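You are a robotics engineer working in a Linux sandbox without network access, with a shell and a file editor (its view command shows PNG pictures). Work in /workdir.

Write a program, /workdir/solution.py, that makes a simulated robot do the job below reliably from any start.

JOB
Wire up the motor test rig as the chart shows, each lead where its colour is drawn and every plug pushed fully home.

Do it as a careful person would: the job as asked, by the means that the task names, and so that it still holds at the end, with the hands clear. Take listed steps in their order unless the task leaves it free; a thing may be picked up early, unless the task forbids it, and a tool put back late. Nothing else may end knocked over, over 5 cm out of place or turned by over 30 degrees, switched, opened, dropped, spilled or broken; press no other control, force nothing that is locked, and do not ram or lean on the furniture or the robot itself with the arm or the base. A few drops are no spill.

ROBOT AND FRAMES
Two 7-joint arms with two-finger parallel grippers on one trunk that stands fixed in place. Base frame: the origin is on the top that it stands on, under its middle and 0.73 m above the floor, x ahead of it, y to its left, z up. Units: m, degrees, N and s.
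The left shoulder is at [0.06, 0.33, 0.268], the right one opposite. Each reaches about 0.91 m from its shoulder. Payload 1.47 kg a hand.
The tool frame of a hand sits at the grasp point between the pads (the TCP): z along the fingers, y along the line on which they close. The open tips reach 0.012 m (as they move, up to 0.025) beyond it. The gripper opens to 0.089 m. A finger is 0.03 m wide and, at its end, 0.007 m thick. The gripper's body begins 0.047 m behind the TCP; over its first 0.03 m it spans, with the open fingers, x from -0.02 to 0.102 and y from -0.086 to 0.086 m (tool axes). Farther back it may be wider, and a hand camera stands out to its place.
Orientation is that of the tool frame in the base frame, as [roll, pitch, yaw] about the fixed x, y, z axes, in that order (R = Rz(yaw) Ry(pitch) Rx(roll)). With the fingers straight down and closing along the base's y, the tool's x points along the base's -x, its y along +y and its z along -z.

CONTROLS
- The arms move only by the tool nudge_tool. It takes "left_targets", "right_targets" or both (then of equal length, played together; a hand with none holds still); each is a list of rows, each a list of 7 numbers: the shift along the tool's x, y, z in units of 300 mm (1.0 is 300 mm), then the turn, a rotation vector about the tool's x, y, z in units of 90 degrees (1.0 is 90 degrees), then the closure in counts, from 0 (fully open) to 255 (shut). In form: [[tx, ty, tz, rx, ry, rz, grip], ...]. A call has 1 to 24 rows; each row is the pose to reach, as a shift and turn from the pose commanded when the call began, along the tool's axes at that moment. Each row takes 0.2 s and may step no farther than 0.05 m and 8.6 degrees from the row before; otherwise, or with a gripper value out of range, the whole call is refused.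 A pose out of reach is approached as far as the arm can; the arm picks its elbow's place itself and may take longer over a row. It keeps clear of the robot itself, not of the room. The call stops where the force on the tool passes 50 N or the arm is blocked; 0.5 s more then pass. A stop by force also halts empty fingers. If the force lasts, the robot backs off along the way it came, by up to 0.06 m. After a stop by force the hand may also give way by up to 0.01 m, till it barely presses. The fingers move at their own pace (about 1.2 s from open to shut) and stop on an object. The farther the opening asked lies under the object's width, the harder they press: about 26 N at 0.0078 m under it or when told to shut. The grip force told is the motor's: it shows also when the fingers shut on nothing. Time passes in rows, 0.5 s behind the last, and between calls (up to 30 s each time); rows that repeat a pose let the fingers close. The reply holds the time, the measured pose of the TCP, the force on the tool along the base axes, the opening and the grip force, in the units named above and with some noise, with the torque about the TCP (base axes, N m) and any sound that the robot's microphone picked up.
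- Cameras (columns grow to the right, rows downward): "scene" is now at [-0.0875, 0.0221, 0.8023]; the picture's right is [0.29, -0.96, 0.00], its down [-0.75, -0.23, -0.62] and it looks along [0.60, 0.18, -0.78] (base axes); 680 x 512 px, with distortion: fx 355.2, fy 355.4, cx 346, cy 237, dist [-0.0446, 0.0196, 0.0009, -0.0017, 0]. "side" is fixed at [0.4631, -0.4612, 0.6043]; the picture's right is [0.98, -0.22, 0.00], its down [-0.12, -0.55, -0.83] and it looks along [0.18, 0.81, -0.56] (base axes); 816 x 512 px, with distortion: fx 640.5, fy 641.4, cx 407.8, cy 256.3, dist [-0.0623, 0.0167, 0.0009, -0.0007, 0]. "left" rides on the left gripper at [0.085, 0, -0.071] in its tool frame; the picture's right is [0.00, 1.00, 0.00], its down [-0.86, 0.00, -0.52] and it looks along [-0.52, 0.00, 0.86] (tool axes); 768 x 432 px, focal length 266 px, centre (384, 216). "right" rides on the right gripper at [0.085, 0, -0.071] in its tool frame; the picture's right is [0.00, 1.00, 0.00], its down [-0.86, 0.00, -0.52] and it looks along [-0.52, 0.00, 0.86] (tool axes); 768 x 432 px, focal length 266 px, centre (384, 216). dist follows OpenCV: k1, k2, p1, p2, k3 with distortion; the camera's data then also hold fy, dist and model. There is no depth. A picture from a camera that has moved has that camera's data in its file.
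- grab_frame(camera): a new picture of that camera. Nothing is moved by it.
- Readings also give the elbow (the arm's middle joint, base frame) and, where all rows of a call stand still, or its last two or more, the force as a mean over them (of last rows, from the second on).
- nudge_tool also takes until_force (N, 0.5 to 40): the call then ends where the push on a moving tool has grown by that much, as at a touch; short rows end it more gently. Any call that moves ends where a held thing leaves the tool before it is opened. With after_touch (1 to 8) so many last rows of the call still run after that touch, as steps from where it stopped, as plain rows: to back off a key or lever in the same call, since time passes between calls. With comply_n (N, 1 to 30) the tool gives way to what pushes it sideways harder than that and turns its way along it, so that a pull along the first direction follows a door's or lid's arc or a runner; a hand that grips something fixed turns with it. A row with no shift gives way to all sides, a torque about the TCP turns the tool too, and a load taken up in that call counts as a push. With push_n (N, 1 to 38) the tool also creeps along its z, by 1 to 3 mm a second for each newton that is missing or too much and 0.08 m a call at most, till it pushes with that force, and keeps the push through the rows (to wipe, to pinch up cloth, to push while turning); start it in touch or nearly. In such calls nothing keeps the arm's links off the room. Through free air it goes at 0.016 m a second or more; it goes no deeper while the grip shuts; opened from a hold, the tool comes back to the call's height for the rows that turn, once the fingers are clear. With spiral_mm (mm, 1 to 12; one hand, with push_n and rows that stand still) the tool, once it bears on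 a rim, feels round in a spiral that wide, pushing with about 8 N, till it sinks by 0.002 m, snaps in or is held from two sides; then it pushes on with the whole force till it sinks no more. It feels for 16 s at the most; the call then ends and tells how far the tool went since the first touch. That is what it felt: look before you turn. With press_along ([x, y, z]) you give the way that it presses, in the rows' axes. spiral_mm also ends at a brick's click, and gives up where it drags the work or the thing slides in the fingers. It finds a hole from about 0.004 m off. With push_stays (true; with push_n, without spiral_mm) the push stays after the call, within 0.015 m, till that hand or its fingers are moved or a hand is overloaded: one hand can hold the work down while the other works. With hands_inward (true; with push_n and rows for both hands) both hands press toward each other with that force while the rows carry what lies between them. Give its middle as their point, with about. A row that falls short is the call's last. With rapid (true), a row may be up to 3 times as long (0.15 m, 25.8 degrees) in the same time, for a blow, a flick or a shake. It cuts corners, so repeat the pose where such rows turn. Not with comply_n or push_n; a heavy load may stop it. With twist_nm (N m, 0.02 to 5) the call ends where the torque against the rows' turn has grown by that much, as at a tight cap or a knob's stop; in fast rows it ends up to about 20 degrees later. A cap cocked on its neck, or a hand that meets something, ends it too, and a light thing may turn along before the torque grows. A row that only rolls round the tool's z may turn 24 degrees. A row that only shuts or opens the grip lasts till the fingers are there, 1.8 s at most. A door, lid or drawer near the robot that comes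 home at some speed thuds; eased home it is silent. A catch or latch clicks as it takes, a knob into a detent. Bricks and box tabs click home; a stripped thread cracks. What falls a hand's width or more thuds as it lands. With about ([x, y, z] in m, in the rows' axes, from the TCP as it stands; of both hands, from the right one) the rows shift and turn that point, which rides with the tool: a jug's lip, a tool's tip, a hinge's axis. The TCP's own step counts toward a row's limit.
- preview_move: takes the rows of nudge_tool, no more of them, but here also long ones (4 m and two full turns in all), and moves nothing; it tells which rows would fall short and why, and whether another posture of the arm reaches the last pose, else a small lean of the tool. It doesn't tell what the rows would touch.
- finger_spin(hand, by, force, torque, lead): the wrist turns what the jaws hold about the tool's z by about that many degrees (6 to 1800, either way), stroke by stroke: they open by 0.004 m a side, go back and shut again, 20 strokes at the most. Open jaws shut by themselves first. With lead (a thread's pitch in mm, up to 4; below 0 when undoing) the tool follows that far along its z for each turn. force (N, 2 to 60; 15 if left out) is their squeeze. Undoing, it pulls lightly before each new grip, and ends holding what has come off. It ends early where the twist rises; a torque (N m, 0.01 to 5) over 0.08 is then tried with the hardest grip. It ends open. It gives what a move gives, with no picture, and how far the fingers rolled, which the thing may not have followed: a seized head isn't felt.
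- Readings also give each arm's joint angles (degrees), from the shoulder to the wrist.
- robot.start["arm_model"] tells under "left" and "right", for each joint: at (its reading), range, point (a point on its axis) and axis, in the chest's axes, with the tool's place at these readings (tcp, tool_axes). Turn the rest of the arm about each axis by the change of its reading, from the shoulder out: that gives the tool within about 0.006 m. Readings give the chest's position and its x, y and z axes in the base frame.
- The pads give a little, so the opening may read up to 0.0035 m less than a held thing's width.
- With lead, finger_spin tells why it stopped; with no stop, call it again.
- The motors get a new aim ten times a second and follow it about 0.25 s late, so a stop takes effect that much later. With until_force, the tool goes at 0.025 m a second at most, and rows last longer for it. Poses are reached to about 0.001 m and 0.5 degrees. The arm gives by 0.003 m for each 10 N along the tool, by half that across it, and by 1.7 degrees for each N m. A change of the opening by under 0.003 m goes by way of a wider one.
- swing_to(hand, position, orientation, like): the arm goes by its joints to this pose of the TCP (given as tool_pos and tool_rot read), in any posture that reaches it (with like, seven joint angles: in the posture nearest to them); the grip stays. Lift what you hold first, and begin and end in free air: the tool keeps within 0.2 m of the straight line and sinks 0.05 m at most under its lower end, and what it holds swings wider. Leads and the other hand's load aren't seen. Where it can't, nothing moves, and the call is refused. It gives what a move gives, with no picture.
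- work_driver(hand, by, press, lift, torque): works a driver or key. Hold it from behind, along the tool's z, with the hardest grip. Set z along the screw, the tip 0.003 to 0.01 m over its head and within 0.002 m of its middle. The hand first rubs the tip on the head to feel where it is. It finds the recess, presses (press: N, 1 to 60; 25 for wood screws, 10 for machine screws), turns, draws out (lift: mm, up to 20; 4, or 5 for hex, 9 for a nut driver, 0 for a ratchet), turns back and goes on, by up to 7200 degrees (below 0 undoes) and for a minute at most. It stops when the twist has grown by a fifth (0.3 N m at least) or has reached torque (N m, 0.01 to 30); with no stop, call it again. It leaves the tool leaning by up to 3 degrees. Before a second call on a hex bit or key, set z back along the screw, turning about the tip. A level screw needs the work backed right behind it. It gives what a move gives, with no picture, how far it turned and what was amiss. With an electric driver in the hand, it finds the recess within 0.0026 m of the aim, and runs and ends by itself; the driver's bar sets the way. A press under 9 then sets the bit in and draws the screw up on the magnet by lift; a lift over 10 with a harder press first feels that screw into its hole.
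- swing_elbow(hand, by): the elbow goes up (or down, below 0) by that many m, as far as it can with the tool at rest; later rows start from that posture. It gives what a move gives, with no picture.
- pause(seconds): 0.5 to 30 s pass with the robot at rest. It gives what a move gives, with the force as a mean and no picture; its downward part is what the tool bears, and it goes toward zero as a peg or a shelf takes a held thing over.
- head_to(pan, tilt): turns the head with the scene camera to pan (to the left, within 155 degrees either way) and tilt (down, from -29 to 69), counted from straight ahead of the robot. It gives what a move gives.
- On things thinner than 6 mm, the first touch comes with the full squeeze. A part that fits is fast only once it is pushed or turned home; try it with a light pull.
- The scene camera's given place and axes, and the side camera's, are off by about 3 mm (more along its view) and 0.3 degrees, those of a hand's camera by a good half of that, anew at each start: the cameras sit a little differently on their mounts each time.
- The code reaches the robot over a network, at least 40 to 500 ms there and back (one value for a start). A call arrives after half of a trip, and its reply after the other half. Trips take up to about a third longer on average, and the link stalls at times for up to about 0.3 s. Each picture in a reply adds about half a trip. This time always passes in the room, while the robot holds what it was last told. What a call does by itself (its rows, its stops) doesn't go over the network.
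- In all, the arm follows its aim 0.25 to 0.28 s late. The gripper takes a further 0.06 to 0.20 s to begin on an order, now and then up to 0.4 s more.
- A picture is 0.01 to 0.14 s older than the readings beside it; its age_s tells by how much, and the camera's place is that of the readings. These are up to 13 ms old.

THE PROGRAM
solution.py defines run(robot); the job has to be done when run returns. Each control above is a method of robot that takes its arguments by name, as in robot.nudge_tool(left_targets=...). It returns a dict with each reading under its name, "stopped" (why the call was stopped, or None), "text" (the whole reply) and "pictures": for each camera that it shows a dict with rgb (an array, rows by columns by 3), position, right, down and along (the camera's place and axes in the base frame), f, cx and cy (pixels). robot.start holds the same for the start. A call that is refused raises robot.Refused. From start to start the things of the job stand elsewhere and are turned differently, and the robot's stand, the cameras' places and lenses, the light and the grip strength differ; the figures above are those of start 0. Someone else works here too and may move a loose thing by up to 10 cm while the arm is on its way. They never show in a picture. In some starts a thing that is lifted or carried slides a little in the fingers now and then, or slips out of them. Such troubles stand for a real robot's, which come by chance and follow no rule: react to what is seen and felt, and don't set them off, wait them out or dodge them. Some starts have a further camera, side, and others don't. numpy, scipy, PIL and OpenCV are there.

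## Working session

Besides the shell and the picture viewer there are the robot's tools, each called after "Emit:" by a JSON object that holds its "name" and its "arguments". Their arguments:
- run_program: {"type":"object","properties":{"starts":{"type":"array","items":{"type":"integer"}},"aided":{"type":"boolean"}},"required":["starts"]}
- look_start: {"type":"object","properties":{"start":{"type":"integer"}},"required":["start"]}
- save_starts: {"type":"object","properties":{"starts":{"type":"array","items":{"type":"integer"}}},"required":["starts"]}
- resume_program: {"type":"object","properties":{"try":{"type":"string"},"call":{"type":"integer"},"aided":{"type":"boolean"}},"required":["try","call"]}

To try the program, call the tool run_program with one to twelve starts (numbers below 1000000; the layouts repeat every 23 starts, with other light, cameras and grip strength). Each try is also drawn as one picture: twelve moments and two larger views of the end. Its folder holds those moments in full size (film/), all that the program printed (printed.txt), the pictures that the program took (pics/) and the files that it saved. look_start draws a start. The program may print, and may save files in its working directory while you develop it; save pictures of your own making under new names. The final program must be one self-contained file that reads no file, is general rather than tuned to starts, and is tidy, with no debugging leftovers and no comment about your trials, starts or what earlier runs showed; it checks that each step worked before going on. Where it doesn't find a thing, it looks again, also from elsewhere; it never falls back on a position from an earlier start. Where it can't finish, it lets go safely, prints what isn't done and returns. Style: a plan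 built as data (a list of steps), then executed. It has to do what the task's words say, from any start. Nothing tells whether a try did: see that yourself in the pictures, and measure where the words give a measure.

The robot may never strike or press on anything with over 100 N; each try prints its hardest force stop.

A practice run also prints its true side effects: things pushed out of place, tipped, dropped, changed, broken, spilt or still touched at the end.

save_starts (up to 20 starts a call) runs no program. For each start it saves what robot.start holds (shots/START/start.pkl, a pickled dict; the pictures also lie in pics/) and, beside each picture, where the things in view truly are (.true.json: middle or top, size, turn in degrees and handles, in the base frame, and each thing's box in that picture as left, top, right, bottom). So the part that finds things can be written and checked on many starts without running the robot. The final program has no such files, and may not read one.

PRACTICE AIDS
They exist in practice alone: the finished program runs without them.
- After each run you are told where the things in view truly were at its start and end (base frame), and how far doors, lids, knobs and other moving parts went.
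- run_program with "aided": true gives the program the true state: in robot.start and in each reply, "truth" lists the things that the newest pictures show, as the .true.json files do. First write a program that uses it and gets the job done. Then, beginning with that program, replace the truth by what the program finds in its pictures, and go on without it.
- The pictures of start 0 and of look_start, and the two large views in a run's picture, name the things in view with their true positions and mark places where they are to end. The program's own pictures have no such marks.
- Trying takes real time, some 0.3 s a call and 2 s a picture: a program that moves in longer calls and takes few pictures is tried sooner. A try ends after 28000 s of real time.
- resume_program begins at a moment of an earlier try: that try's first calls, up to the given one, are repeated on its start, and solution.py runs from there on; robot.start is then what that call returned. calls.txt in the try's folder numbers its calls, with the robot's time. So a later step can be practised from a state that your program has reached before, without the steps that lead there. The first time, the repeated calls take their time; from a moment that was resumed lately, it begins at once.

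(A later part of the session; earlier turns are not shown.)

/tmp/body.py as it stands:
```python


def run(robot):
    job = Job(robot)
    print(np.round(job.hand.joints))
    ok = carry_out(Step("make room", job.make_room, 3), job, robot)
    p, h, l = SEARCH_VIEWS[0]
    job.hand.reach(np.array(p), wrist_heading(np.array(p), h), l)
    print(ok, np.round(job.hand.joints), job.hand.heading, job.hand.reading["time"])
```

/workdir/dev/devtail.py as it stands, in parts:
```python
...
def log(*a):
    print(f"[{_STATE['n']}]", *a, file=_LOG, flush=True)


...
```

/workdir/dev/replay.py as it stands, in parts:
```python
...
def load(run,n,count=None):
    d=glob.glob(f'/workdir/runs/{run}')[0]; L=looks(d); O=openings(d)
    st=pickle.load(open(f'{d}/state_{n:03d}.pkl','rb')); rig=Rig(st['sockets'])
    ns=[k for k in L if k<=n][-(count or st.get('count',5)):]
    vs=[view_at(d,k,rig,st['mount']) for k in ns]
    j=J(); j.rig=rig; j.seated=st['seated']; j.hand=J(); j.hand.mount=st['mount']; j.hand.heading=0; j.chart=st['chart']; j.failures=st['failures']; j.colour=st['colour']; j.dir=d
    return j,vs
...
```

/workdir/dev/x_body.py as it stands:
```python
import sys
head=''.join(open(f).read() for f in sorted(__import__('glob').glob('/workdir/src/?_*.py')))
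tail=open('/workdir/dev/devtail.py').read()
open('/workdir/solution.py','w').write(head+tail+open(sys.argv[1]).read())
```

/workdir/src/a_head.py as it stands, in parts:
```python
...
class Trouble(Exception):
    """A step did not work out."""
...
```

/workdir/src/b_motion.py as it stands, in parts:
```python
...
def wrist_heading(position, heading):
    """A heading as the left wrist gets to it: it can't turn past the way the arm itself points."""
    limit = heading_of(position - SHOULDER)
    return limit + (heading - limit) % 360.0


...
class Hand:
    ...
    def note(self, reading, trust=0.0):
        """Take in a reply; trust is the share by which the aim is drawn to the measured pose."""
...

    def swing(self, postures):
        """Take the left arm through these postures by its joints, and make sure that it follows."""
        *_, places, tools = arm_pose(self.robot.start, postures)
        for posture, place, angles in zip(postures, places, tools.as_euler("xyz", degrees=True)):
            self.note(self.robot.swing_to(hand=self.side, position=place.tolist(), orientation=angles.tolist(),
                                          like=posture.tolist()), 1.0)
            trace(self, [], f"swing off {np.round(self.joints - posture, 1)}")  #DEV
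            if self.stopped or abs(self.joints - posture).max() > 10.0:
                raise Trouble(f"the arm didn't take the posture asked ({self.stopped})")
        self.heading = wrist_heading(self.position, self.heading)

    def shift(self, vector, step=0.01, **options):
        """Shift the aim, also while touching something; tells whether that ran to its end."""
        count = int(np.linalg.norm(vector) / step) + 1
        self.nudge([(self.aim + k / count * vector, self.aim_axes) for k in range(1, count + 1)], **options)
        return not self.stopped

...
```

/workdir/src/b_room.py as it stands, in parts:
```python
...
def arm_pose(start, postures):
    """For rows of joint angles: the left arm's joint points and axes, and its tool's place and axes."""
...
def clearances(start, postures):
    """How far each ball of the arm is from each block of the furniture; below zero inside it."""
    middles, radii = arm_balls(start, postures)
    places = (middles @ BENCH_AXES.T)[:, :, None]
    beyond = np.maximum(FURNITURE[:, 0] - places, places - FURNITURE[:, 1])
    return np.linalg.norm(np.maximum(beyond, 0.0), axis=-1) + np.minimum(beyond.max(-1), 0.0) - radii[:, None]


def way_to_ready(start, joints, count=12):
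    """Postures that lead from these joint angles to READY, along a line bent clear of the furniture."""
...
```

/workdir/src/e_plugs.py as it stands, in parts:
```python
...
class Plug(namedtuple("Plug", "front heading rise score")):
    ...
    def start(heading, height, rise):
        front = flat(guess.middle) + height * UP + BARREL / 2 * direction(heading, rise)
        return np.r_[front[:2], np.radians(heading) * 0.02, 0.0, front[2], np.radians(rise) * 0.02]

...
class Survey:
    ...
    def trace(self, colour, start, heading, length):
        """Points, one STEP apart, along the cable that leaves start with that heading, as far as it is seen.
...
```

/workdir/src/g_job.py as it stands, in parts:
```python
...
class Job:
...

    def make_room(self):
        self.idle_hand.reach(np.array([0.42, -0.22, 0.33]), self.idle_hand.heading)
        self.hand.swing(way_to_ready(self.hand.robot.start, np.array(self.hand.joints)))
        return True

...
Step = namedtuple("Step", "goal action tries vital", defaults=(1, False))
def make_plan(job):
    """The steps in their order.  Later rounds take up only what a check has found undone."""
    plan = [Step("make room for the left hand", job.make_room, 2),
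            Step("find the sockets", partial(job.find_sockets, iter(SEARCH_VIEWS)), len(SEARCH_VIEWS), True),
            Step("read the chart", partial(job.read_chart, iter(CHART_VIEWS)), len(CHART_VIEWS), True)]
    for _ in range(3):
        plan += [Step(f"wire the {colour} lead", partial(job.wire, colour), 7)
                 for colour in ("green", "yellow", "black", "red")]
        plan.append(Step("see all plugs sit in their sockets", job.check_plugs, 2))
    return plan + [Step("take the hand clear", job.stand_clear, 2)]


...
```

```bash
cd /workdir && for s in 58 62 1009 1018; do cut -c1-230 runs/036_start$s/log.txt; done
```

```text
  .1 t2.2 unz [142.7 452.8 329. ] h360.0 J [ 29. -20. -10. 120.] F [-0.5 -0.5  0.1] op 0.0888   
  .2 t4.4 unz [542.3 -12.  314.4] h364.2 J [ 58. -41. -44. 124.] F [0.1 0.1 0.6] op 0.0887 swing off [ 0.5 -0.3 -0.2 -0.1 -0.2  0.3  0.2]  
  .3 t5.5 unz [499.9  -3.8 264.7] h371.9 J [ 56. -34. -41. 132.] F [0.1 0.8 0.4] op 0.0887 swing off [ 1.7 -0.7 -0.9 -0.1 -0.6  0.6  0.9]  
  .4 t6.6 unz [475.9  -3.1 234.5] h381.7 J [ 48. -27. -33. 136.] F [ 0.6  0.2 -0.1] op 0.0887 swing off [-1.4  0.4  1.3  0.1  0.3 -0.  -0.5]  
  .5 t8.4 unz [468.6   6.  223.1] h393.0 J [ 42. -23. -26. 137.] F [-0.1 -0.4  0. ] op 0.0887 swing off [-1.2  0.1  1.1  0.1  0.4 -0.2 -0.2]  
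  .6 t9.6 unz [472.3  24.7 225.9] h404.3 J [ 34. -20. -19. 135.] F [ 0.2 -0.2 -0.7] op 0.0887 swing off [-1.1  0.1  0.9  0.   0.3 -0.1 -0.4]  
  .7 t10.8 unz [479.8  48.1 233.3] h416.5 J [ 26. -17. -11. 132.] F [ 0.1  0.4 -0.8] op 0.0887 swing off [-0.9 -0.1  0.9  0.1  0.1 -0.2 -0.2]  
  .8 t11.9 unz [487.8  70.8 238.7] h429.8 J [ 20. -14.  -5. 129.] F [ 0.5 -0.2  0.5] op 0.0887 swing off [ 0.2  0.2 -0.2 -0.3  0.1  0.2  0. ]  
  .9 t13.1 unz [494.8  89.4 239.1] h442.8 J [ 12. -12.   1. 127.] F [-0.3  0.  -1. ] op 0.0887 swing off [ 0.1  0.2 -0.1 -0.3 -0.   0.3  0.1]  
  .10 t14.2 unz [501.9 106.5 237.7] h456.0 J [  5. -10.   7. 125.] F [ 0.3 -0.1 -0.9] op 0.0887 swing off [ 0.6  0.2 -0.4 -0.1 -0.1  0.3  0.1]  
  .11 t15.4 unz [512.4 125.2 239.6] h469.5 J [ -4.  -9.  14. 123.] F [ 0.5 -0.5 -0.5] op 0.0887 swing off [-0.2  0.   0.1 -0.1  0.3  0.1 -0.3]  
  .12 t16.4 unz [527.6 146.5 248.3] h483.0 J [-11.  -7.  20. 120.] F [-0.4 -1.3  0.9] op 0.0887 swing off [ 0.5  0.3 -0.4 -0.4 -0.3  0.3  0.3]  
  .13 t17.6 unz [545.4 168.6 264.2] h496.1 J [-12.  -6.  19. 117.] F [-1.2 -0.1  0.9] op 0.0887 swing off [ 8.1  0.3 -7.8  0.  -0.9 -0.1  0.6]  
  .14 t18.9 unz [550.3 184.8 281.6] h135.1 J [-18.  -9.  22. 119.] F [ 0.2 -0.1  0.3] op 0.0887   
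  .1 t2.5 unz [139.4 453.3 329.4] h360.0 J [ 29. -21. -10. 120.] F [-0.6 -0.6  0.1] op 0.0887   
  .2 t4.1 unz [501.1 -49.1 338.8] h339.8 J [-29. -48.  11. 138.] F [-0.5 -0.2 -0.2] op 0.0885 swing off [-1.  -0.1  0.6  0.   0.5  0.2 -0.9]  
  .3 t5.5 unz [481.9 -35.3 320.1] h320.0 J [-26. -54.  15. 144.] F [-0.1 -0.3  0. ] op 0.0885 swing off [-0.7 -0.1  0.6 -0.   0.3  0.1 -0.4]  
  .4 t6.9 unz [471.1 -19.1 296.2] h300.1 J [-24. -54.  19. 147.] F [-0.2  0.2 -0.8] op 0.0885 swing off [-0.2 -0.1  0.3  0.   0.  -0.  -0.1]  
  .5 t8.3 unz [463.8   0.5 269. ] h279.2 J [-23. -49.  24. 148.] F [1.  0.  0.5] op 0.0885 swing off [ 0.1  0.1 -0.  -0.  -0.1  0.1  0.1]  
  .6 t9.7 unz [457.8  23.9 244. ] h256.9 J [-21. -42.  28. 146.] F [-0.1  0.2  0.3] op 0.0885 swing off [ 0.7  0.2 -0.4  0.1 -0.5 -0.2  0.3]  
  .7 t11.1 unz [454.   47.1 226.8] h236.3 J [-22. -34.  32. 143.] F [-0.3 -0.1  0. ] op 0.0885 swing off [ 0.2  0.   0.   0.  -0.3 -0.1  0.3]  
  .8 t12.5 unz [457.5  67.7 221.4] h218.5 J [-22. -28.  33. 139.] F [0.1 0.1 0.1] op 0.0885 swing off [-0.3  0.1  0.2 -0.1  0.2  0.1 -0. ]  
  .9 t13.8 unz [469.7  84.  227.7] h202.0 J [-19. -23.  30. 136.] F [ 0.  -0.3 -0.5] op 0.0885 swing off [ 2.1  0.6 -1.7 -0.2 -0.9  0.1  0.9]  
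  .10 t15.2 unz [488.9  99.6 240.7] h186.0 J [-19. -20.  28. 132.] F [-0.5 -0.2 -0.3] op 0.0885 swing off [ 1.7  0.3 -1.4  0.1 -0.5 -0.2  0.2]  
  .11 t16.6 unz [509.3 117.5 253.4] h170.1 J [-18. -17.  25. 128.] F [-0.5  0.5 -0.4] op 0.0885 swing off [ 3.1  0.6 -2.6  0.  -1.1 -0.1  1. ]  
  .12 t18.0 unz [528.1 141.  262.5] h153.2 J [-16. -12.  23. 123.] F [-0.6 -0.1  0.3] op 0.0885 swing off [ 4.6  0.4 -4.2  0.  -0.9 -0.1  0.5]  
  .13 t19.4 unz [544.8 168.6 262.8] h136.1 J [-14.  -6.  22. 117.] F [-0.7  0.4 -0.2] op 0.0885 swing off [ 5.7  0.4 -5.3  0.  -0.8  0.1  0.5]  
  .14 t21.0 unz [551.4 184.6 281. ] h135.1 J [-14.  -9.  19. 120.] F [-0.2  0.5 -0.4] op 0.0885   
  .1 t2.2 unz [141.8 453.  328.6] h359.9 J [ 18. -20.  -0. 120.] F [ 0.7 -0.1  0.3] op 0.0891   
  .2 t3.5 unz [456.3  14.8 321.9] h366.9 J [ 73. -49. -36. 130.] F [ 0.4 -0.1 -0.1] op 0.0887 swing off [-2.2  1.4  0.9  0.2  0.8 -1.  -1.5]  
  .3 t4.5 unz [433.6  15.8 285.1] h375.4 J [ 71. -39. -34. 134.] F [0.3 0.7 0.4] op 0.0887 swing off [ 0.9 -0.2 -0.6  0.  -0.2  0.3  0.6]  
  .4 t5.5 unz [423.6  14.1 257.4] h384.7 J [ 61. -30. -27. 137.] F [-0.4  0.3 -0.3] op 0.0887 swing off [-2.1  0.7  1.8  0.1  0.5 -0.6 -0.7]  
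  .5 t6.4 unz [421.9  19.2 244.1] h395.2 J [ 53. -24. -21. 137.] F [-0.8 -0.6  0.4] op 0.0887 swing off [-1.7  0.4  1.4 -0.1  0.4 -0.3 -0.5]  
  .6 t7.4 unz [426.   32.8 242.9] h407.1 J [ 44. -22. -16. 135.] F [ 0.5  0.4 -0.1] op 0.0887 swing off [-0.8  0.4  0.5 -0.2  0.4 -0.1 -0.3]  
  .7 t8.3 unz [433.7  52.6 248.8] h419.5 J [ 35. -20.  -9. 133.] F [0.4 1.1 0.3] op 0.0887 swing off [-0.9 -0.   0.8 -0.   0.2 -0.1 -0.4]  
  .8 t9.3 unz [444.6  74.2 252. ] h432.8 J [ 25. -17.  -2. 130.] F [-0.   0.3 -0.4] op 0.0887 swing off [-0.8  0.2  0.7 -0.1  0.3  0.  -0.3]  
  .9 t10.2 unz [457.6  94.7 249.9] h445.5 J [ 18. -15.   3. 127.] F [-0.6  0.5  0.1] op 0.0887 swing off [ 0.4  0.  -0.4 -0.  -0.  -0.   0.1]  
  .10 t11.2 unz [471.9 114.9 245.4] h457.8 J [  9. -12.   8. 125.] F [ 0.9 -0.1  0. ] op 0.0887 swing off [ 1.  -0.  -0.8  0.1 -0.4  0.1  0.3]  
  .11 t12.1 unz [490.9 135.  242.8] h470.8 J [  0.  -9.  14. 122.] F [ 0.3  0.8 -0.9] op 0.0887 swing off [ 0.9  0.3 -0.7 -0.2 -0.2  0.1  0.4]  
  .12 t13.1 unz [515.6 153.2 249.6] h483.4 J [ -9.  -7.  20. 120.] F [-0.4  0.5 -0.1] op 0.0887 swing off [ 1.3  0.2 -1.2 -0.2 -0.   0.   0.2]  
  .13 t14.1 unz [545.6 169.4 262.9] h496.5 J [-19.  -6.  26. 117.] F [ 1.3 -0.8  0. ] op 0.0887 swing off [ 1.2  0.4 -1.1 -0.3 -0.2  0.2  0.4]  
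  .14 t15.2 unz [551.5 182.8 280.7] h134.9 J [-19. -10.  23. 120.] F [ 0.6  1.3 -0.8] op 0.0887   
  .1 t2.2 unz [140.  451.  329.4] h360.0 J [ 21. -20.  -3. 121.] F [ 1.4  0.1 -0.1] op 0.089   
  .2 t3.4 unz [ 676.1 -297.4  332.1] h338.1 J [-131.  -34.   56.  115.] F [ 0.1 -0.3 -0.6] op 0.0889 swing off [ 0.8  0.3 -0.3  0.1 -0.5 -0.3  0.6]  
  .3 t4.5 unz [ 701.4 -233.5  332.5] h316.2 J [-119.  -34.   57.  117.] F [-0.6 -0.4  0.5] op 0.0889 swing off [ 1.1  1.  -0.4  0.  -1.2 -0.4  1.1]  
  .4 t5.5 unz [ 713.6 -167.2  344.2] h294.8 J [-108.  -34.   56.  117.] F [0.4 0.1 1.3] op 0.0889 swing off [ 1.7  1.3 -0.8  0.1 -1.5 -0.5  0.9]  
  .5 t6.5 unz [ 712.3 -103.4  360.6] h274.6 J [-96. -32.  54. 116.] F [ 0.5  0.5 -0.5] op 0.0889 swing off [ 2.3  1.3 -1.1  0.4 -1.8 -0.8  1.3]  
  .6 t7.5 unz [700.4 -47.  373.4] h255.0 J [-88. -31.  52. 114.] F [-0.4  0.2 -0.5] op 0.0889 swing off [ 0.3  0.3 -0.2  0.  -0.3 -0.1  0.1]  
  .7 t8.6 unz [679.1   3.1 373.4] h235.9 J [-78. -28.  50. 113.] F [ 0.  -0.3  0.6] op 0.0889 swing off [-0.2 -0.2  0.1  0.1 -0.  -0.2  0.2]  
  .8 t9.6 unz [651.2  48.4 360.6] h216.5 J [-68. -25.  48. 114.] F [ 0.1  0.1 -0.4] op 0.0889 swing off [-0.2 -0.1  0.2 -0.  -0.  -0.  -0.2]  
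  .9 t10.7 unz [618.9  87.8 336.3] h197.8 J [-59. -22.  47. 116.] F [ 0.5 -0.6 -0.3] op 0.0889 swing off [-1.2 -0.3  0.9 -0.1  0.8  0.1 -0.7]  
  .10 t11.8 unz [587.3 118.2 311.6] h180.2 J [-50. -19.  46. 118.] F [ 0.6 -0.6  0.3] op 0.0889 swing off [-2.7 -0.6  2.2 -0.1  0.9  0.3 -0.7]  
  .11 t12.8 unz [563.1 140.6 292.5] h164.0 J [-36. -14.  38. 119.] F [-0.4  0.8 -0.3] op 0.0889 swing off [ 2.7  0.5 -2.2  0.1 -1.1 -0.2  0.8]  
  .12 t13.8 unz [549.8 157.1 277.5] h149.4 J [-30. -10.  34. 118.] F [-0.2 -0.6 -0.5] op 0.0889 swing off [-0.6 -0.1  0.5  0.1  0.2 -0.2 -0.2]  
  .13 t14.9 unz [545.4 169.2 263.5] h136.3 J [-20.  -6.  27. 117.] F [0.1 0.1 0. ] op 0.0889 swing off [ 0.2  0.1 -0.2 -0.1 -0.1  0.1  0.1]  
  .14 t16.1 unz [551.6 183.9 280.6] h135.0 J [-20.  -9.  24. 120.] F [0.6 1.1 0.4] op 0.0889   
```

```bash
cd /workdir && python3 - <<'EOF'
p='src/b_motion.py'; s=open(p).read()
a=s.index('    def swing(self'); b=s.index('    def shift(self, vector')
s=s[:a]+'''    def swing(self, postures):
        """Take the left arm through these postures by its joints, and make sure that its elbow follows."""
        points, _, places, tools = arm_pose(self.robot.start, postures)
        for posture, elbow, place, angles in zip(postures, points[3], places, tools.as_euler("xyz", degrees=True)):
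            reading = self.robot.swing_to(hand=self.side, position=place.tolist(), orientation=angles.tolist(),
                                          like=posture.tolist())
            self.note(reading, 1.0)
            trace(self, [], f"swing off {np.round(1000 * (reading['left_elbow'] - elbow))} clear {np.round(1000 * clearances(self.robot.start, np.array([self.joints])).min(1)[0])}")  #DEV
            if self.stopped or np.linalg.norm(reading[f"{self.side}_elbow"] - elbow) > 0.03:
                raise Trouble(f"the arm didn't take the posture asked ({self.stopped or 'its elbow is elsewhere'})")
        self.heading = wrist_heading(self.position, self.heading)

'''+s[b:]
open(p,'w').write(s)
p='src/g_job.py'; s=open(p).read()
s=s.replace('Step("make room for the left hand", job.make_room, 2)','Step("bring the arms into place", job.get_ready, 3, True)').replace('def make_room(self):','def get_ready(self):')
s=s.replace('''    def get_ready(self):
''','''    def get_ready(self):
        """Park the right hand out of the way, and bring the left arm out from under the shelf."""
''')
open(p,'w').write(s)
EOF
sed -i 's/job.make_room/job.get_ready/' /tmp/body.py; python3 dev/x_body.py /tmp/body.py
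```

```text
(no output)
```

Emit:
{"name": "run_program", "arguments": {"starts": [1005,1003,1021,1023,1036,1045,1047,1055]}}

```text
start 1005: the program ran to its end; ended at 21 s after 14 calls; force stops 0; side effects: none; picture: runs/037_start1005/film.png
truly, at the start (base frame, m): red test lead middle [0.563, 0.101, 0.002]; red test plug middle [0.633, 0.194, 0.006], turned -86.0 degrees; red test plug middle [0.595, 0.213, 0.006], turned -142.0 degrees; yellow test lead middle [0.498, 0.169, 0.002]; yellow test plug middle [0.573, 0.257, 0.006], turned -103.0 degrees; yellow test plug middle [0.536, 0.278, 0.006], turned -134.0 degrees; green test lead middle [0.708, 0.486, 0.003]; green test plug middle [0.642, 0.37, 0.006], turned 54.0 degrees; green test plug middle [0.608, 0.395, 0.006], turned 55.0 degrees; black test lead middle [0.77, 0.395, 0.002]; black test plug middle [0.719, 0.269, 0.006], turned 71.0 degrees; black test plug middle [0.683, 0.291, 0.006], turned 58.0 degrees; wiring chart middle [0.301, 0.512, 0.133], turned 43.0 degrees
truly, at the end (base frame, m): red test lead middle [0.563, 0.101, 0.002]; red test plug middle [0.633, 0.194, 0.006], turned -86.0 degrees; red test plug middle [0.595, 0.213, 0.006], turned -142.0 degrees; yellow test lead middle [0.498, 0.169, 0.002]; yellow test plug middle [0.573, 0.257, 0.006], turned -103.0 degrees; yellow test plug middle [0.536, 0.278, 0.006], turned -134.0 degrees; green test lead middle [0.708, 0.486, 0.003]; green test plug middle [0.642, 0.37, 0.006], turned 54.0 degrees; green test plug middle [0.608, 0.395, 0.006], turned 55.0 degrees; black test lead middle [0.77, 0.395, 0.002]; black test plug middle [0.719, 0.269, 0.006], turned 71.0 degrees; black test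 plug middle [0.683, 0.291, 0.006], turned 58.0 degrees; wiring chart middle [0.301, 0.512, 0.133], turned 43.0 degrees
[-98. -37.  18. 123.  11.  93.  98.]
True [-19.  -9.  23. 120.  12.  62. -46.] 134.9700000013105 20.6

start 1003: the program ran to its end; ended at 18 s after 14 calls; force stops 0; side effects: none; picture: runs/037_start1003/film.png
truly, at the start (base frame, m): red test lead middle [0.417, 0.113, 0.003]; red test plug middle [0.537, 0.123, 0.006], turned -155.0 degrees; red test plug middle [0.518, 0.159, 0.006], turned 11.0 degrees; yellow test lead middle [0.45, 0.198, 0.004]; yellow test plug middle [0.542, 0.267, 0.006], turned -49.0 degrees; yellow test plug middle [0.512, 0.297, 0.006], turned -51.0 degrees; green test lead middle [0.668, 0.337, 0.003]; green test plug middle [0.62, 0.211, 0.006], turned 60.0 degrees; green test plug middle [0.583, 0.232, 0.006], turned 90.0 degrees; black test lead middle [0.767, 0.433, 0.002]; black test plug middle [0.682, 0.327, 0.006], turned 62.0 degrees; black test plug middle [0.654, 0.358, 0.006], turned 60.0 degrees; wiring chart middle [0.329, 0.534, 0.133], turned 61.0 degrees; orange t-shirt middle [-0.013, 0.179, 0.032], its own corners (two of the hem, then the upper outer ends) [[0.039, 0.238, 0.001], [-0.005, 0.181, 0.001], [-0.118, 0.213, 0.001], [0.08, 0.163, 0.001]], the middle of its top edge [-0.088, 0.135, 0.005], 20% lying open
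truly, at the end (base frame, m): red test lead middle [0.417, 0.113, 0.003]; red test plug middle [0.537, 0.123, 0.006], turned -155.0 degrees; red test plug middle [0.518, 0.159, 0.006], turned 11.0 degrees; yellow test lead middle [0.45, 0.198, 0.004]; yellow test plug middle [0.542, 0.267, 0.006], turned -49.0 degrees; yellow test plug middle [0.512, 0.297, 0.006], turned -51.0 degrees; green test lead middle [0.668, 0.337, 0.003]; green test plug middle [0.62, 0.211, 0.006], turned 60.0 degrees; green test plug middle [0.583, 0.232, 0.006], turned 90.0 degrees; black test lead middle [0.767, 0.433, 0.002]; black test plug middle [0.682, 0.327, 0.006], turned 62.0 degrees; black test plug middle [0.654, 0.358, 0.006], turned 60.0 degrees; wiring chart middle [0.329, 0.534, 0.133], turned 61.0 degrees
[-58. -64.  26. 146.  23.  94. 136.]
True [-24. -10.  28. 120.  13.  62. -47.] 134.910000063994 17.4

start 1021: the program ran to its end; ended at 17 s after 14 calls; force stops 0; side effects: none; picture: runs/037_start1021/film.png
truly, at the start (base frame, m): red test lead middle [0.456, 0.091, 0.002]; red test plug middle [0.567, 0.128, 0.006], turned -142.0 degrees; red test plug middle [0.546, 0.164, 0.006], turned 177.0 degrees; yellow test lead middle [0.439, 0.194, 0.002]; yellow test plug middle [0.54, 0.252, 0.006], turned -123.0 degrees; yellow test plug middle [0.513, 0.284, 0.006], turned -154.0 degrees; green test lead middle [0.73, 0.497, 0.002]; green test plug middle [0.66, 0.38, 0.006], turned 63.0 degrees; green test plug middle [0.628, 0.406, 0.006], turned 50.0 degrees; black test lead middle [0.767, 0.385, 0.002]; black test plug middle [0.677, 0.283, 0.006], turned 52.0 degrees; black test plug middle [0.65, 0.315, 0.006], turned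 39.0 degrees; wiring chart middle [0.325, 0.518, 0.133], turned 50.0 degrees
truly, at the end (base frame, m): red test lead middle [0.456, 0.091, 0.002]; red test plug middle [0.567, 0.128, 0.006], turned -142.0 degrees; red test plug middle [0.546, 0.164, 0.006], turned 177.0 degrees; yellow test lead middle [0.439, 0.194, 0.002]; yellow test plug middle [0.54, 0.252, 0.006], turned -123.0 degrees; yellow test plug middle [0.513, 0.284, 0.006], turned -154.0 degrees; green test lead middle [0.73, 0.497, 0.002]; green test plug middle [0.66, 0.38, 0.006], turned 63.0 degrees; green test plug middle [0.628, 0.406, 0.006], turned 50.0 degrees; black test lead middle [0.767, 0.385, 0.002]; black test plug middle [0.677, 0.283, 0.006], turned 52.0 degrees; black test plug middle [0.65, 0.315, 0.006], turned 39.0 degrees; wiring chart middle [0.325, 0.518, 0.133], turned 50.0 degrees
[  46.  -47.  -26.  125.  -19.   98. -155.]
True [-17.  -9.  21. 120.  11.  61. -46.] 134.88006889472126 16.8

start 1023: the program ran to its end; ended at 18 s after 14 calls; force stops 0; side effects: none; picture: runs/037_start1023/film.png
truly, at the start (base frame, m): red test lead middle [0.523, 0.064, 0.002]; red test plug middle [0.589, 0.16, 0.006], turned -84.0 degrees; red test plug middle [0.551, 0.177, 0.006], turned -137.0 degrees; yellow test lead middle [0.406, 0.107, 0.002]; yellow test plug middle [0.49, 0.186, 0.006], turned -110.0 degrees; yellow test plug middle [0.456, 0.211, 0.006], turned -140.0 degrees; green test lead middle [0.708, 0.388, 0.003]; green test plug middle [0.589, 0.314, 0.006], turned -46.0 degrees; green test plug middle [0.581, 0.359, 0.006], turned -53.0 degrees; black test lead middle [0.741, 0.368, 0.003]; black test plug middle [0.66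, 0.261, 0.006], turned 27.0 degrees; black test plug middle [0.631, 0.288, 0.006], turned 142.0 degrees; wiring chart middle [0.346, 0.493, 0.133], turned 45.0 degrees
truly, at the end (base frame, m): red test lead middle [0.523, 0.064, 0.002]; red test plug middle [0.589, 0.16, 0.006], turned -84.0 degrees; red test plug middle [0.551, 0.177, 0.006], turned -137.0 degrees; yellow test lead middle [0.406, 0.107, 0.002]; yellow test plug middle [0.49, 0.186, 0.006], turned -110.0 degrees; yellow test plug middle [0.456, 0.211, 0.006], turned -140.0 degrees; green test lead middle [0.708, 0.388, 0.003]; green test plug middle [0.589, 0.314, 0.006], turned -46.0 degrees; green test plug middle [0.581, 0.359, 0.006], turned -53.0 degrees; black test lead middle [0.741, 0.368, 0.003]; black test plug middle [0.66, 0.261, 0.006], turned 27.0 degrees; black test plug middle [0.631, 0.288, 0.006], turned 142.0 degrees; wiring chart middle [0.346, 0.493, 0.133], turned 45.0 degrees
[-40. -20.  10. 128.   4.  72. 148.]
True [-18.  -9.  23. 119.  11.  62. -45.] 135.08999105153646 18.1

start 1036: the program ran to its end; ended at 18 s after 14 calls; force stops 0; side effects: none; picture: runs/037_start1036/film.png
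truly, at the start (base frame, m): red test lead middle [0.491, 0.119, 0.002]; red test plug middle [0.594, 0.173, 0.006], turned -132.0 degrees; red test plug middle [0.568, 0.206, 0.006], turned -174.0 degrees; yellow test lead middle [0.34, 0.122, 0.002]; yellow test plug middle [0.448, 0.162, 0.006], turned -133.0 degrees; yellow test plug middle [0.427, 0.198, 0.006], turned -163.0 degrees; green test lead middle [0.726, 0.479, 0.002]; green test plug middle [0.656, 0.363, 0.006], turned 62.0 degrees; green test plug middle [0.623, 0.39, 0.006], turned 49.0 degrees; black test lead middle [0.804, 0.425, 0.002]; black test plug middle [0.731, 0.31, 0.006], turned 61.0 degrees; black test plug middle [0.7, 0.338, 0.006], turned 48.0 degrees; wiring chart middle [0.333, 0.521, 0.133], turned 51.0 degrees
truly, at the end (base frame, m): red test lead middle [0.491, 0.119, 0.002]; red test plug middle [0.594, 0.173, 0.006], turned -132.0 degrees; red test plug middle [0.568, 0.206, 0.006], turned -174.0 degrees; yellow test lead middle [0.34, 0.122, 0.002]; yellow test plug middle [0.448, 0.162, 0.006], turned -133.0 degrees; yellow test plug middle [0.427, 0.198, 0.006], turned -163.0 degrees; green test lead middle [0.726, 0.479, 0.002]; green test plug middle [0.656, 0.363, 0.006], turned 62.0 degrees; green test plug middle [0.623, 0.39, 0.006], turned 49.0 degrees; black test lead middle [0.804, 0.425, 0.002]; black test plug middle [0.731, 0.31, 0.006], turned 61.0 degrees; black test plug middle [0.7, 0.338, 0.006], turned 48.0 degrees; wiring chart middle [0.333, 0.521, 0.133], turned 51.0 degrees
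[  69.  -50.  -63.  116.  -43.   92. -164.]
True [-19.  -9.  23. 120.  12.  62. -46.] 134.9998883168616 17.7

start 1045: the program ran to its end; ended at 17 s after 14 calls; force stops 0; side effects: none; picture: runs/037_start1045/film.png
truly, at the start (base frame, m): red test lead middle [0.536, 0.092, 0.002]; red test plug middle [0.629, 0.16, 0.006], turned -124.0 degrees; red test plug middle [0.599, 0.189, 0.006], turned -165.0 degrees; yellow test lead middle [0.439, 0.124, 0.002]; yellow test plug middle [0.536, 0.187, 0.006], turned -120.0 degrees; yellow test plug middle [0.507, 0.218, 0.006], turned -150.0 degrees; green test lead middle [0.662, 0.418, 0.002]; green test plug middle [0.594, 0.3, 0.006], turned 63.0 degrees; green test plug middle [0.561, 0.326, 0.006], turned 51.0 degrees; black test lead middle [0.756, 0.362, 0.002]; black test plug middle [0.671, 0.257, 0.006], turned 54.0 degrees; black test plug middle [0.642, 0.288, 0.006], turned 41.0 degrees; wiring chart middle [0.369, 0.519, 0.133], turned 50.0 degrees
truly, at the end (base frame, m): red test lead middle [0.536, 0.092, 0.002]; red test plug middle [0.629, 0.16, 0.006], turned -124.0 degrees; red test plug middle [0.599, 0.189, 0.006], turned -165.0 degrees; yellow test lead middle [0.439, 0.124, 0.002]; yellow test plug middle [0.536, 0.187, 0.006], turned -120.0 degrees; yellow test plug middle [0.507, 0.218, 0.006], turned -150.0 degrees; green test lead middle [0.662, 0.418, 0.002]; green test plug middle [0.594, 0.3, 0.006], turned 63.0 degrees; green test plug middle [0.561, 0.326, 0.006], turned 51.0 degrees; black test lead middle [0.756, 0.362, 0.002]; black test plug middle [0.671, 0.257, 0.006], turned 54.0 degrees; black test plug middle [0.642, 0.288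, 0.006], turned 41.0 degrees; wiring chart middle [0.369, 0.519, 0.133], turned 50.0 degrees
[-141.  -30.   54.  109.   24.   90.   89.]
True [-20.  -9.  24. 120.  12.  62. -46.] 134.99998138961226 17.3

start 1047: the program ran to its end; ended at 22 s after 14 calls; force stops 0; side effects: none; picture: runs/037_start1047/film.png
truly, at the start (base frame, m): red test lead middle [0.504, 0.139, 0.002]; red test plug middle [0.613, 0.179, 0.006], turned -140.0 degrees; red test plug middle [0.591, 0.215, 0.006], turned 178.0 degrees; yellow test lead middle [0.391, 0.145, 0.002]; yellow test plug middle [0.498, 0.191, 0.006], turned -130.0 degrees; yellow test plug middle [0.475, 0.226, 0.006], turned -160.0 degrees; green test lead middle [0.657, 0.416, 0.002]; green test plug middle [0.593, 0.296, 0.006], turned 65.0 degrees; green test plug middle [0.559, 0.321, 0.006], turned 52.0 degrees; black test lead middle [0.763, 0.427, 0.002]; black test plug middle [0.676, 0.322, 0.006], turned 54.0 degrees; black test plug middle [0.648, 0.353, 0.006], turned 41.0 degrees; wiring chart middle [0.36, 0.514, 0.133], turned 40.0 degrees
truly, at the end (base frame, m): red test lead middle [0.504, 0.139, 0.002]; red test plug middle [0.613, 0.179, 0.006], turned -140.0 degrees; red test plug middle [0.591, 0.215, 0.006], turned 178.0 degrees; yellow test lead middle [0.391, 0.145, 0.002]; yellow test plug middle [0.498, 0.191, 0.006], turned -130.0 degrees; yellow test plug middle [0.475, 0.226, 0.006], turned -160.0 degrees; green test lead middle [0.657, 0.416, 0.002]; green test plug middle [0.593, 0.296, 0.006], turned 65.0 degrees; green test plug middle [0.559, 0.321, 0.006], turned 52.0 degrees; black test lead middle [0.763, 0.427, 0.002]; black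 test plug middle [0.676, 0.322, 0.006], turned 54.0 degrees; black test plug middle [0.648, 0.353, 0.006], turned 41.0 degrees; wiring chart middle [0.36, 0.514, 0.133], turned 40.0 degrees
[-22. -33.   8. 130.   5.  82. 164.]
True [-16.  -9.  20. 120.  11.  62. -45.] 135.02999349035704 22.2

start 1055: the program ran to its end; ended at 20 s after 14 calls; force stops 0; side effects: none; picture: runs/037_start1055/film.png
truly, at the start (base frame, m): red test lead middle [0.462, 0.089, 0.002]; red test plug middle [0.574, 0.122, 0.006], turned -144.0 degrees; red test plug middle [0.554, 0.16, 0.006], turned 175.0 degrees; yellow test lead middle [0.377, 0.116, 0.002]; yellow test plug middle [0.484, 0.16, 0.006], turned -131.0 degrees; yellow test plug middle [0.462, 0.195, 0.006], turned -162.0 degrees; green test lead middle [0.651, 0.328, 0.002]; green test plug middle [0.554, 0.229, 0.006], turned 42.0 degrees; green test plug middle [0.539, 0.268, 0.006], turned 6.0 degrees; black test lead middle [0.757, 0.381, 0.002]; black test plug middle [0.703, 0.256, 0.006], turned 70.0 degrees; black test plug middle [0.668, 0.278, 0.006], turned 57.0 degrees; wiring chart middle [0.345, 0.515, 0.133], turned 38.0 degrees
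truly, at the end (base frame, m): red test lead middle [0.462, 0.089, 0.002]; red test plug middle [0.574, 0.122, 0.006], turned -144.0 degrees; red test plug middle [0.554, 0.16, 0.006], turned 175.0 degrees; yellow test lead middle [0.377, 0.116, 0.002]; yellow test plug middle [0.484, 0.16, 0.006], turned -131.0 degrees; yellow test plug middle [0.462, 0.195, 0.006], turned -162.0 degrees; green test lead middle [0.651, 0.328, 0.002]; green test plug middle [0.554, 0.229, 0.006], turned 42.0 degrees; green test plug middle [0.539, 0.268, 0.006], turned 6.0 degrees; black test lead middle [0.757, 0.381, 0.002]; black test plug middle [0.703, 0.256, 0.006], turned 70.0 degrees; black test plug middle [0.668, 0.278, 0.006], turned 57.0 degrees; wiring chart middle [0.345, 0.515, 0.133], turned 38.0 degrees
[-54. -40.  23. 124.  15.  94. 145.]
True [-22. -10.  26. 120.  12.  61. -46.] 135.02999994973527 19.7
```

```bash
cd /workdir && grep -h -i "leant\|blocked\|touch\|TROUBLE" runs/037_*/log.txt runs/036_*/log.txt | head; for s in 1005 1045 1023; do grep swing runs/037_start$s/log.txt | sed 's/F \[.*swing/swing/' | cut -c1-170; done; python3 - <<'EOF'
import glob,re,numpy as np
m=[np.linalg.norm([float(x) for x in re.search(r'swing off \[(.*?)\]',l)[1].split()]) for f in glob.glob('/workdir/runs/037_*/log.txt') for l in open(f) if 'swing off' in l]
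print('elbow miss max',max(m),'mean',np.mean(m))
EOF
```

```text
  .2 t3.9 unz [ 575.2 -287.4  337.2] h339.8 J [-90. -41.  24. 133.] swing off [-6.  1.  1.] clear [ 56.  32.  42. 157.]  
  .3 t5.2 unz [ 605.1 -255.2  329.6] h319.8 J [-84. -45.  29. 138.] swing off [-6.  3.  1.] clear [ 95.  54.  33. 148.]  
  .4 t6.8 unz [ 636.9 -201.5  362.9] h299.4 J [-78. -47.  32. 136.] swing off [-4.  5.  2.] clear [160.  65.  64. 179.]  
  .5 t8.2 unz [ 655.6 -125.1  420.9] h278.1 J [-72. -47.  35. 130.] swing off [-1.  3.  1.] clear [252.  67. 118. 233.]  
  .6 t9.7 unz [651.6 -45.2 469.7] h255.3 J [-66. -46.  36. 122.] swing off [-4.  5.  5.] clear [246.  58. 175. 280.]  
  .7 t10.9 unz [635.8  21.2 479.7] h231.0 J [-58. -41.  38. 117.] swing off [-2.  8.  3.] clear [224.  42. 207. 291.]  
  .8 t12.5 unz [618.3  67.9 442.4] h210.0 J [-55. -37.  41. 116.] swing off [ 2. -3. -1.] clear [218.  43. 202. 257.]  
  .9 t13.8 unz [595.   97.1 371.7] h192.0 J [-48. -31.  43. 120.] swing off [ 2. -1. -1.] clear [204.  40. 173. 188.]  
  .10 t15.1 unz [564.1 113.6 301.5] h176.8 J [-41. -24.  42. 125.] swing off [-1.  3.  1.] clear [195.  45. 151. 120.]  
  .11 t16.4 unz [539.7 126.  259.2] h161.8 J [-34. -17.  39. 126.] swing off [ 0.  2. -1.] clear [193.  48. 149.  79.]  
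  .12 t17.7 unz [533.4 145.9 251.6] h148.2 J [-24. -11.  32. 123.] swing off [ 2.  4. -1.] clear [193.  49. 165.  72.]  
  .13 t18.9 unz [545.2 169.4 263.7] h136.4 J [-24.  -6.  30. 117.] swing off [-3. -1. -0.] clear [202.  52. 188.  84.]  
  .2 t3.2 unz [ 679.7 -299.2  334.9] h338.9 J [-129.  -32.   55.  115.] swing off [-6.  1.  2.] clear [ 39.  32.  40. 155.]  
  .3 t4.2 unz [ 707.5 -238.   329.4] h318.6 J [-117.  -34.   56.  119.] swing off [-6.  2.  4.] clear [101.  44.  34. 149.]  
  .4 t5.3 unz [ 728.  -171.   357.4] h298.6 J [-106.  -35.   54.  118.] swing off [-12.   6.   4.] clear [176.  60.  60. 175.]  
  .5 t6.3 unz [ 733.2 -102.   407.1] h278.9 J [-99. -37.  53. 114.] swing off [-0. -5. -4.] clear [258.  78. 108. 223.]  
  .6 t8.1 unz [721.5 -40.  451. ] h258.9 J [-88. -35.  49. 110.] swing off [ 1. -0. -1.] clear [279.  73. 161. 266.]  
  .7 t9.1 unz [698.5  13.3 466.6] h238.3 J [-77. -33.  46. 107.] swing off [-2.  0.  2.] clear [253.  54. 194. 282.]  
  .8 t10.2 unz [669.4  60.6 442. ] h217.3 J [-69. -30.  47. 108.] swing off [ 2. -6. -1.] clear [237.  46. 198. 259.]  
  .9 t11.2 unz [631.4 100.3 390.7] h198.2 J [-59. -26.  46. 113.] swing off [-1. -3. -2.] clear [218.  40. 185. 209.]  
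  .10 t13.0 unz [590.9 128.9 336.2] h179.9 J [-50. -22.  45. 117.] swing off [-3. -7. -2.] clear [206.  43. 176. 155.]  
  .11 t14.1 unz [557.1 146.5 295.8] h163.5 J [-36. -16.  39. 120.] swing off [-0.  4.  1.] clear [195.  44. 175. 116.]  
  .12 t15.1 unz [543.4 158.9 275.2] h149.2 J [-30. -11.  35. 119.] swing off [0. 0. 1.] clear [196.  49. 180.  96.]  
  .13 t16.1 unz [545.  169.6 264.4] h136.2 J [-20.  -6.  27. 117.] swing off [-1.  1. -1.] clear [200.  52. 188.  85.]  
  .2 t3.5 unz [582.   53.8 241.2] h322.1 J [-28. -13.  21. 127.] swing off [-2.  2.  1.] clear [173.  29.  51.  61.]  
  .3 t5.4 unz [506.4 142.5 218.9] h289.5 J [-18.  -8.  28. 125.] swing off [0. 4. 2.] clear [199.  51. 136.  39.]  
  .4 t6.4 unz [464.5 184.8 220.4] h265.6 J [-19.  -6.  36. 123.] swing off [ 0.  3. -0.] clear [214.  53. 197.  40.]  
  .5 t7.7 unz [471.7 195.2 239.5] h250.4 J [-18.  -7.  35. 121.] swing off [0. 2. 0.] clear [211.  52. 211.  59.]  
  .6 t9.5 unz [508.1 185.  266.2] h239.9 J [-19.  -9.  31. 119.] swing off [ 2.  1. -1.] clear [201.  50. 204.  87.]  
  .7 t10.5 unz [541.1 166.6 285.9] h229.3 J [-20. -11.  27. 118.] swing off [-2.  1. -0.] clear [190.  47. 190. 106.]  
  .8 t11.6 unz [553.4 157.8 288.3] h215.6 J [-19. -10.  25. 118.] swing off [2. 2. 2.] clear [188.  43. 182. 108.]  
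  .9 t12.7 unz [544.  164.3 275.7] h198.4 J [-17.  -9.  24. 118.] swing off [1. 4. 3.] clear [193.  51. 186.  95.]  
  .10 t13.7 unz [525.2 176.3 258. ] h180.3 J [-20.  -7.  30. 118.] swing off [2. 2. 4.] clear [203.  52. 194.  78.]  
  .11 t14.8 unz [514.5 183.3 248. ] h162.9 J [-18.  -5.  29. 118.] swing off [ 1.  1. -1.] clear [207.  53. 200.  68.]  
  .12 t15.9 unz [522.1 180.9 251.4] h148.7 J [-17.  -5.  28. 118.] swing off [-3.  2. -1.] clear [206.  54. 197.  72.]  
  .13 t16.9 unz [544.9 168.6 263.8] h136.1 J [-18.  -6.  25. 117.] swing off [-0. -0.  1.] clear [199.  53. 187.  84.]  
elbow miss max 14.0 mean 4.221971052329951
```

```bash
cd /workdir && cat > dev/t_way2.py <<'EOF'
import sys,glob,pickle,json,time
exec(''.join(open(f'/workdir/src/{f}.py').read() for f in ('a_head','b_motion','b_room')))
np.set_printoptions(suppress=True,precision=3,linewidth=220)
rng=np.random.default_rng(0)
S=[pickle.load(open(f'/workdir/shots/{n}/start.pkl','rb')) for n in (0,1,2,8,58,62,1001,1003,1009,1018,1021,1022,1023,1027,1036,1045,1047,1054)]
bad=tot=0
while tot<500:
    s=S[rng.integers(len(S))]; q0=np.array(s['left_joint angles'])
    *_,p0,t0=arm_pose(s,q0[None]); p1=p0[0]+rng.normal(0,1,3)*[.05,.05,.03]; qq=q0+rng.normal(0,1,7)*[20,0,-15,0,0,0,0]
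    def r(q):
        *_,p,t=arm_pose(s,q[None]); return np.r_[p[0]-p1,(t*t0.inv()).as_rotvec()[0]*.3,1e-4*(q-qq)]
    q=optimize.least_squares(r,q0).x
    c0=clearances(s,q[None]).min(1)[0]
    if c0[0]<-0.008 or c0[1]<-0.012 or c0[2]<-0.02 or abs(q[6])>170: continue
    tot+=1
    way=np.vstack([q,way_to_ready(s,q)])
    k=np.linspace(0,len(way)-1,4*len(way)-3); fine=np.array([np.interp(k,np.arange(len(way)),c) for c in way.T]).T
    c=clearances(s,fine).min(1).min(0)
    if (c<np.minimum(c0,0.015)-0.002).any() or abs(way[:,[0,2,4,6]]).max()>172 or way[:,3].max()>165:
        bad+=1; print(np.round(q),np.round(c0*1000),np.round(c*1000),np.round(abs(way).max(0)))
print(bad,'of',tot)
EOF
python3 dev/t_way2.py
```

```text
[-79. -17.  15. 118.   4.  78. 115.] [ 46.  -6.  29. 143.] [ 46. -13.  29.  84.] [ 79.  53.  57. 122.   4.  78. 115.]
[-60. -22.  21. 124.   8.  77. 138.] [183.  -2.  12. 127.] [183.  -2.   3.  40.] [ 60.  22.  53. 130.   8.  77. 138.]
[-64. -24.  26. 124.  10.  78. 137.] [195.  -2.  15. 130.] [190.  -2.  10.  61.] [ 64.  29.  52. 130.  10.  78. 137.]
[-54. -15.  14. 119.   4.  75. 138.] [164.  -1.  11. 126.] [164.  -1.  -3.  39.] [ 54.  15.  45. 119.   4.  75. 138.]
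[-46. -20.   9. 128.   3.  71. 141.] [156.  11. -18.  97.] [156.  11. -24.  38.] [ 46.  20.  40. 128.   3.  71. 141.]
[-56.  -9.  15. 118.   2.  70. 137.] [159.   9. -18.  97.] [159.   9. -28.  40.] [ 56.   9.  42. 118.   5.  70. 137.]
6 of 500
```

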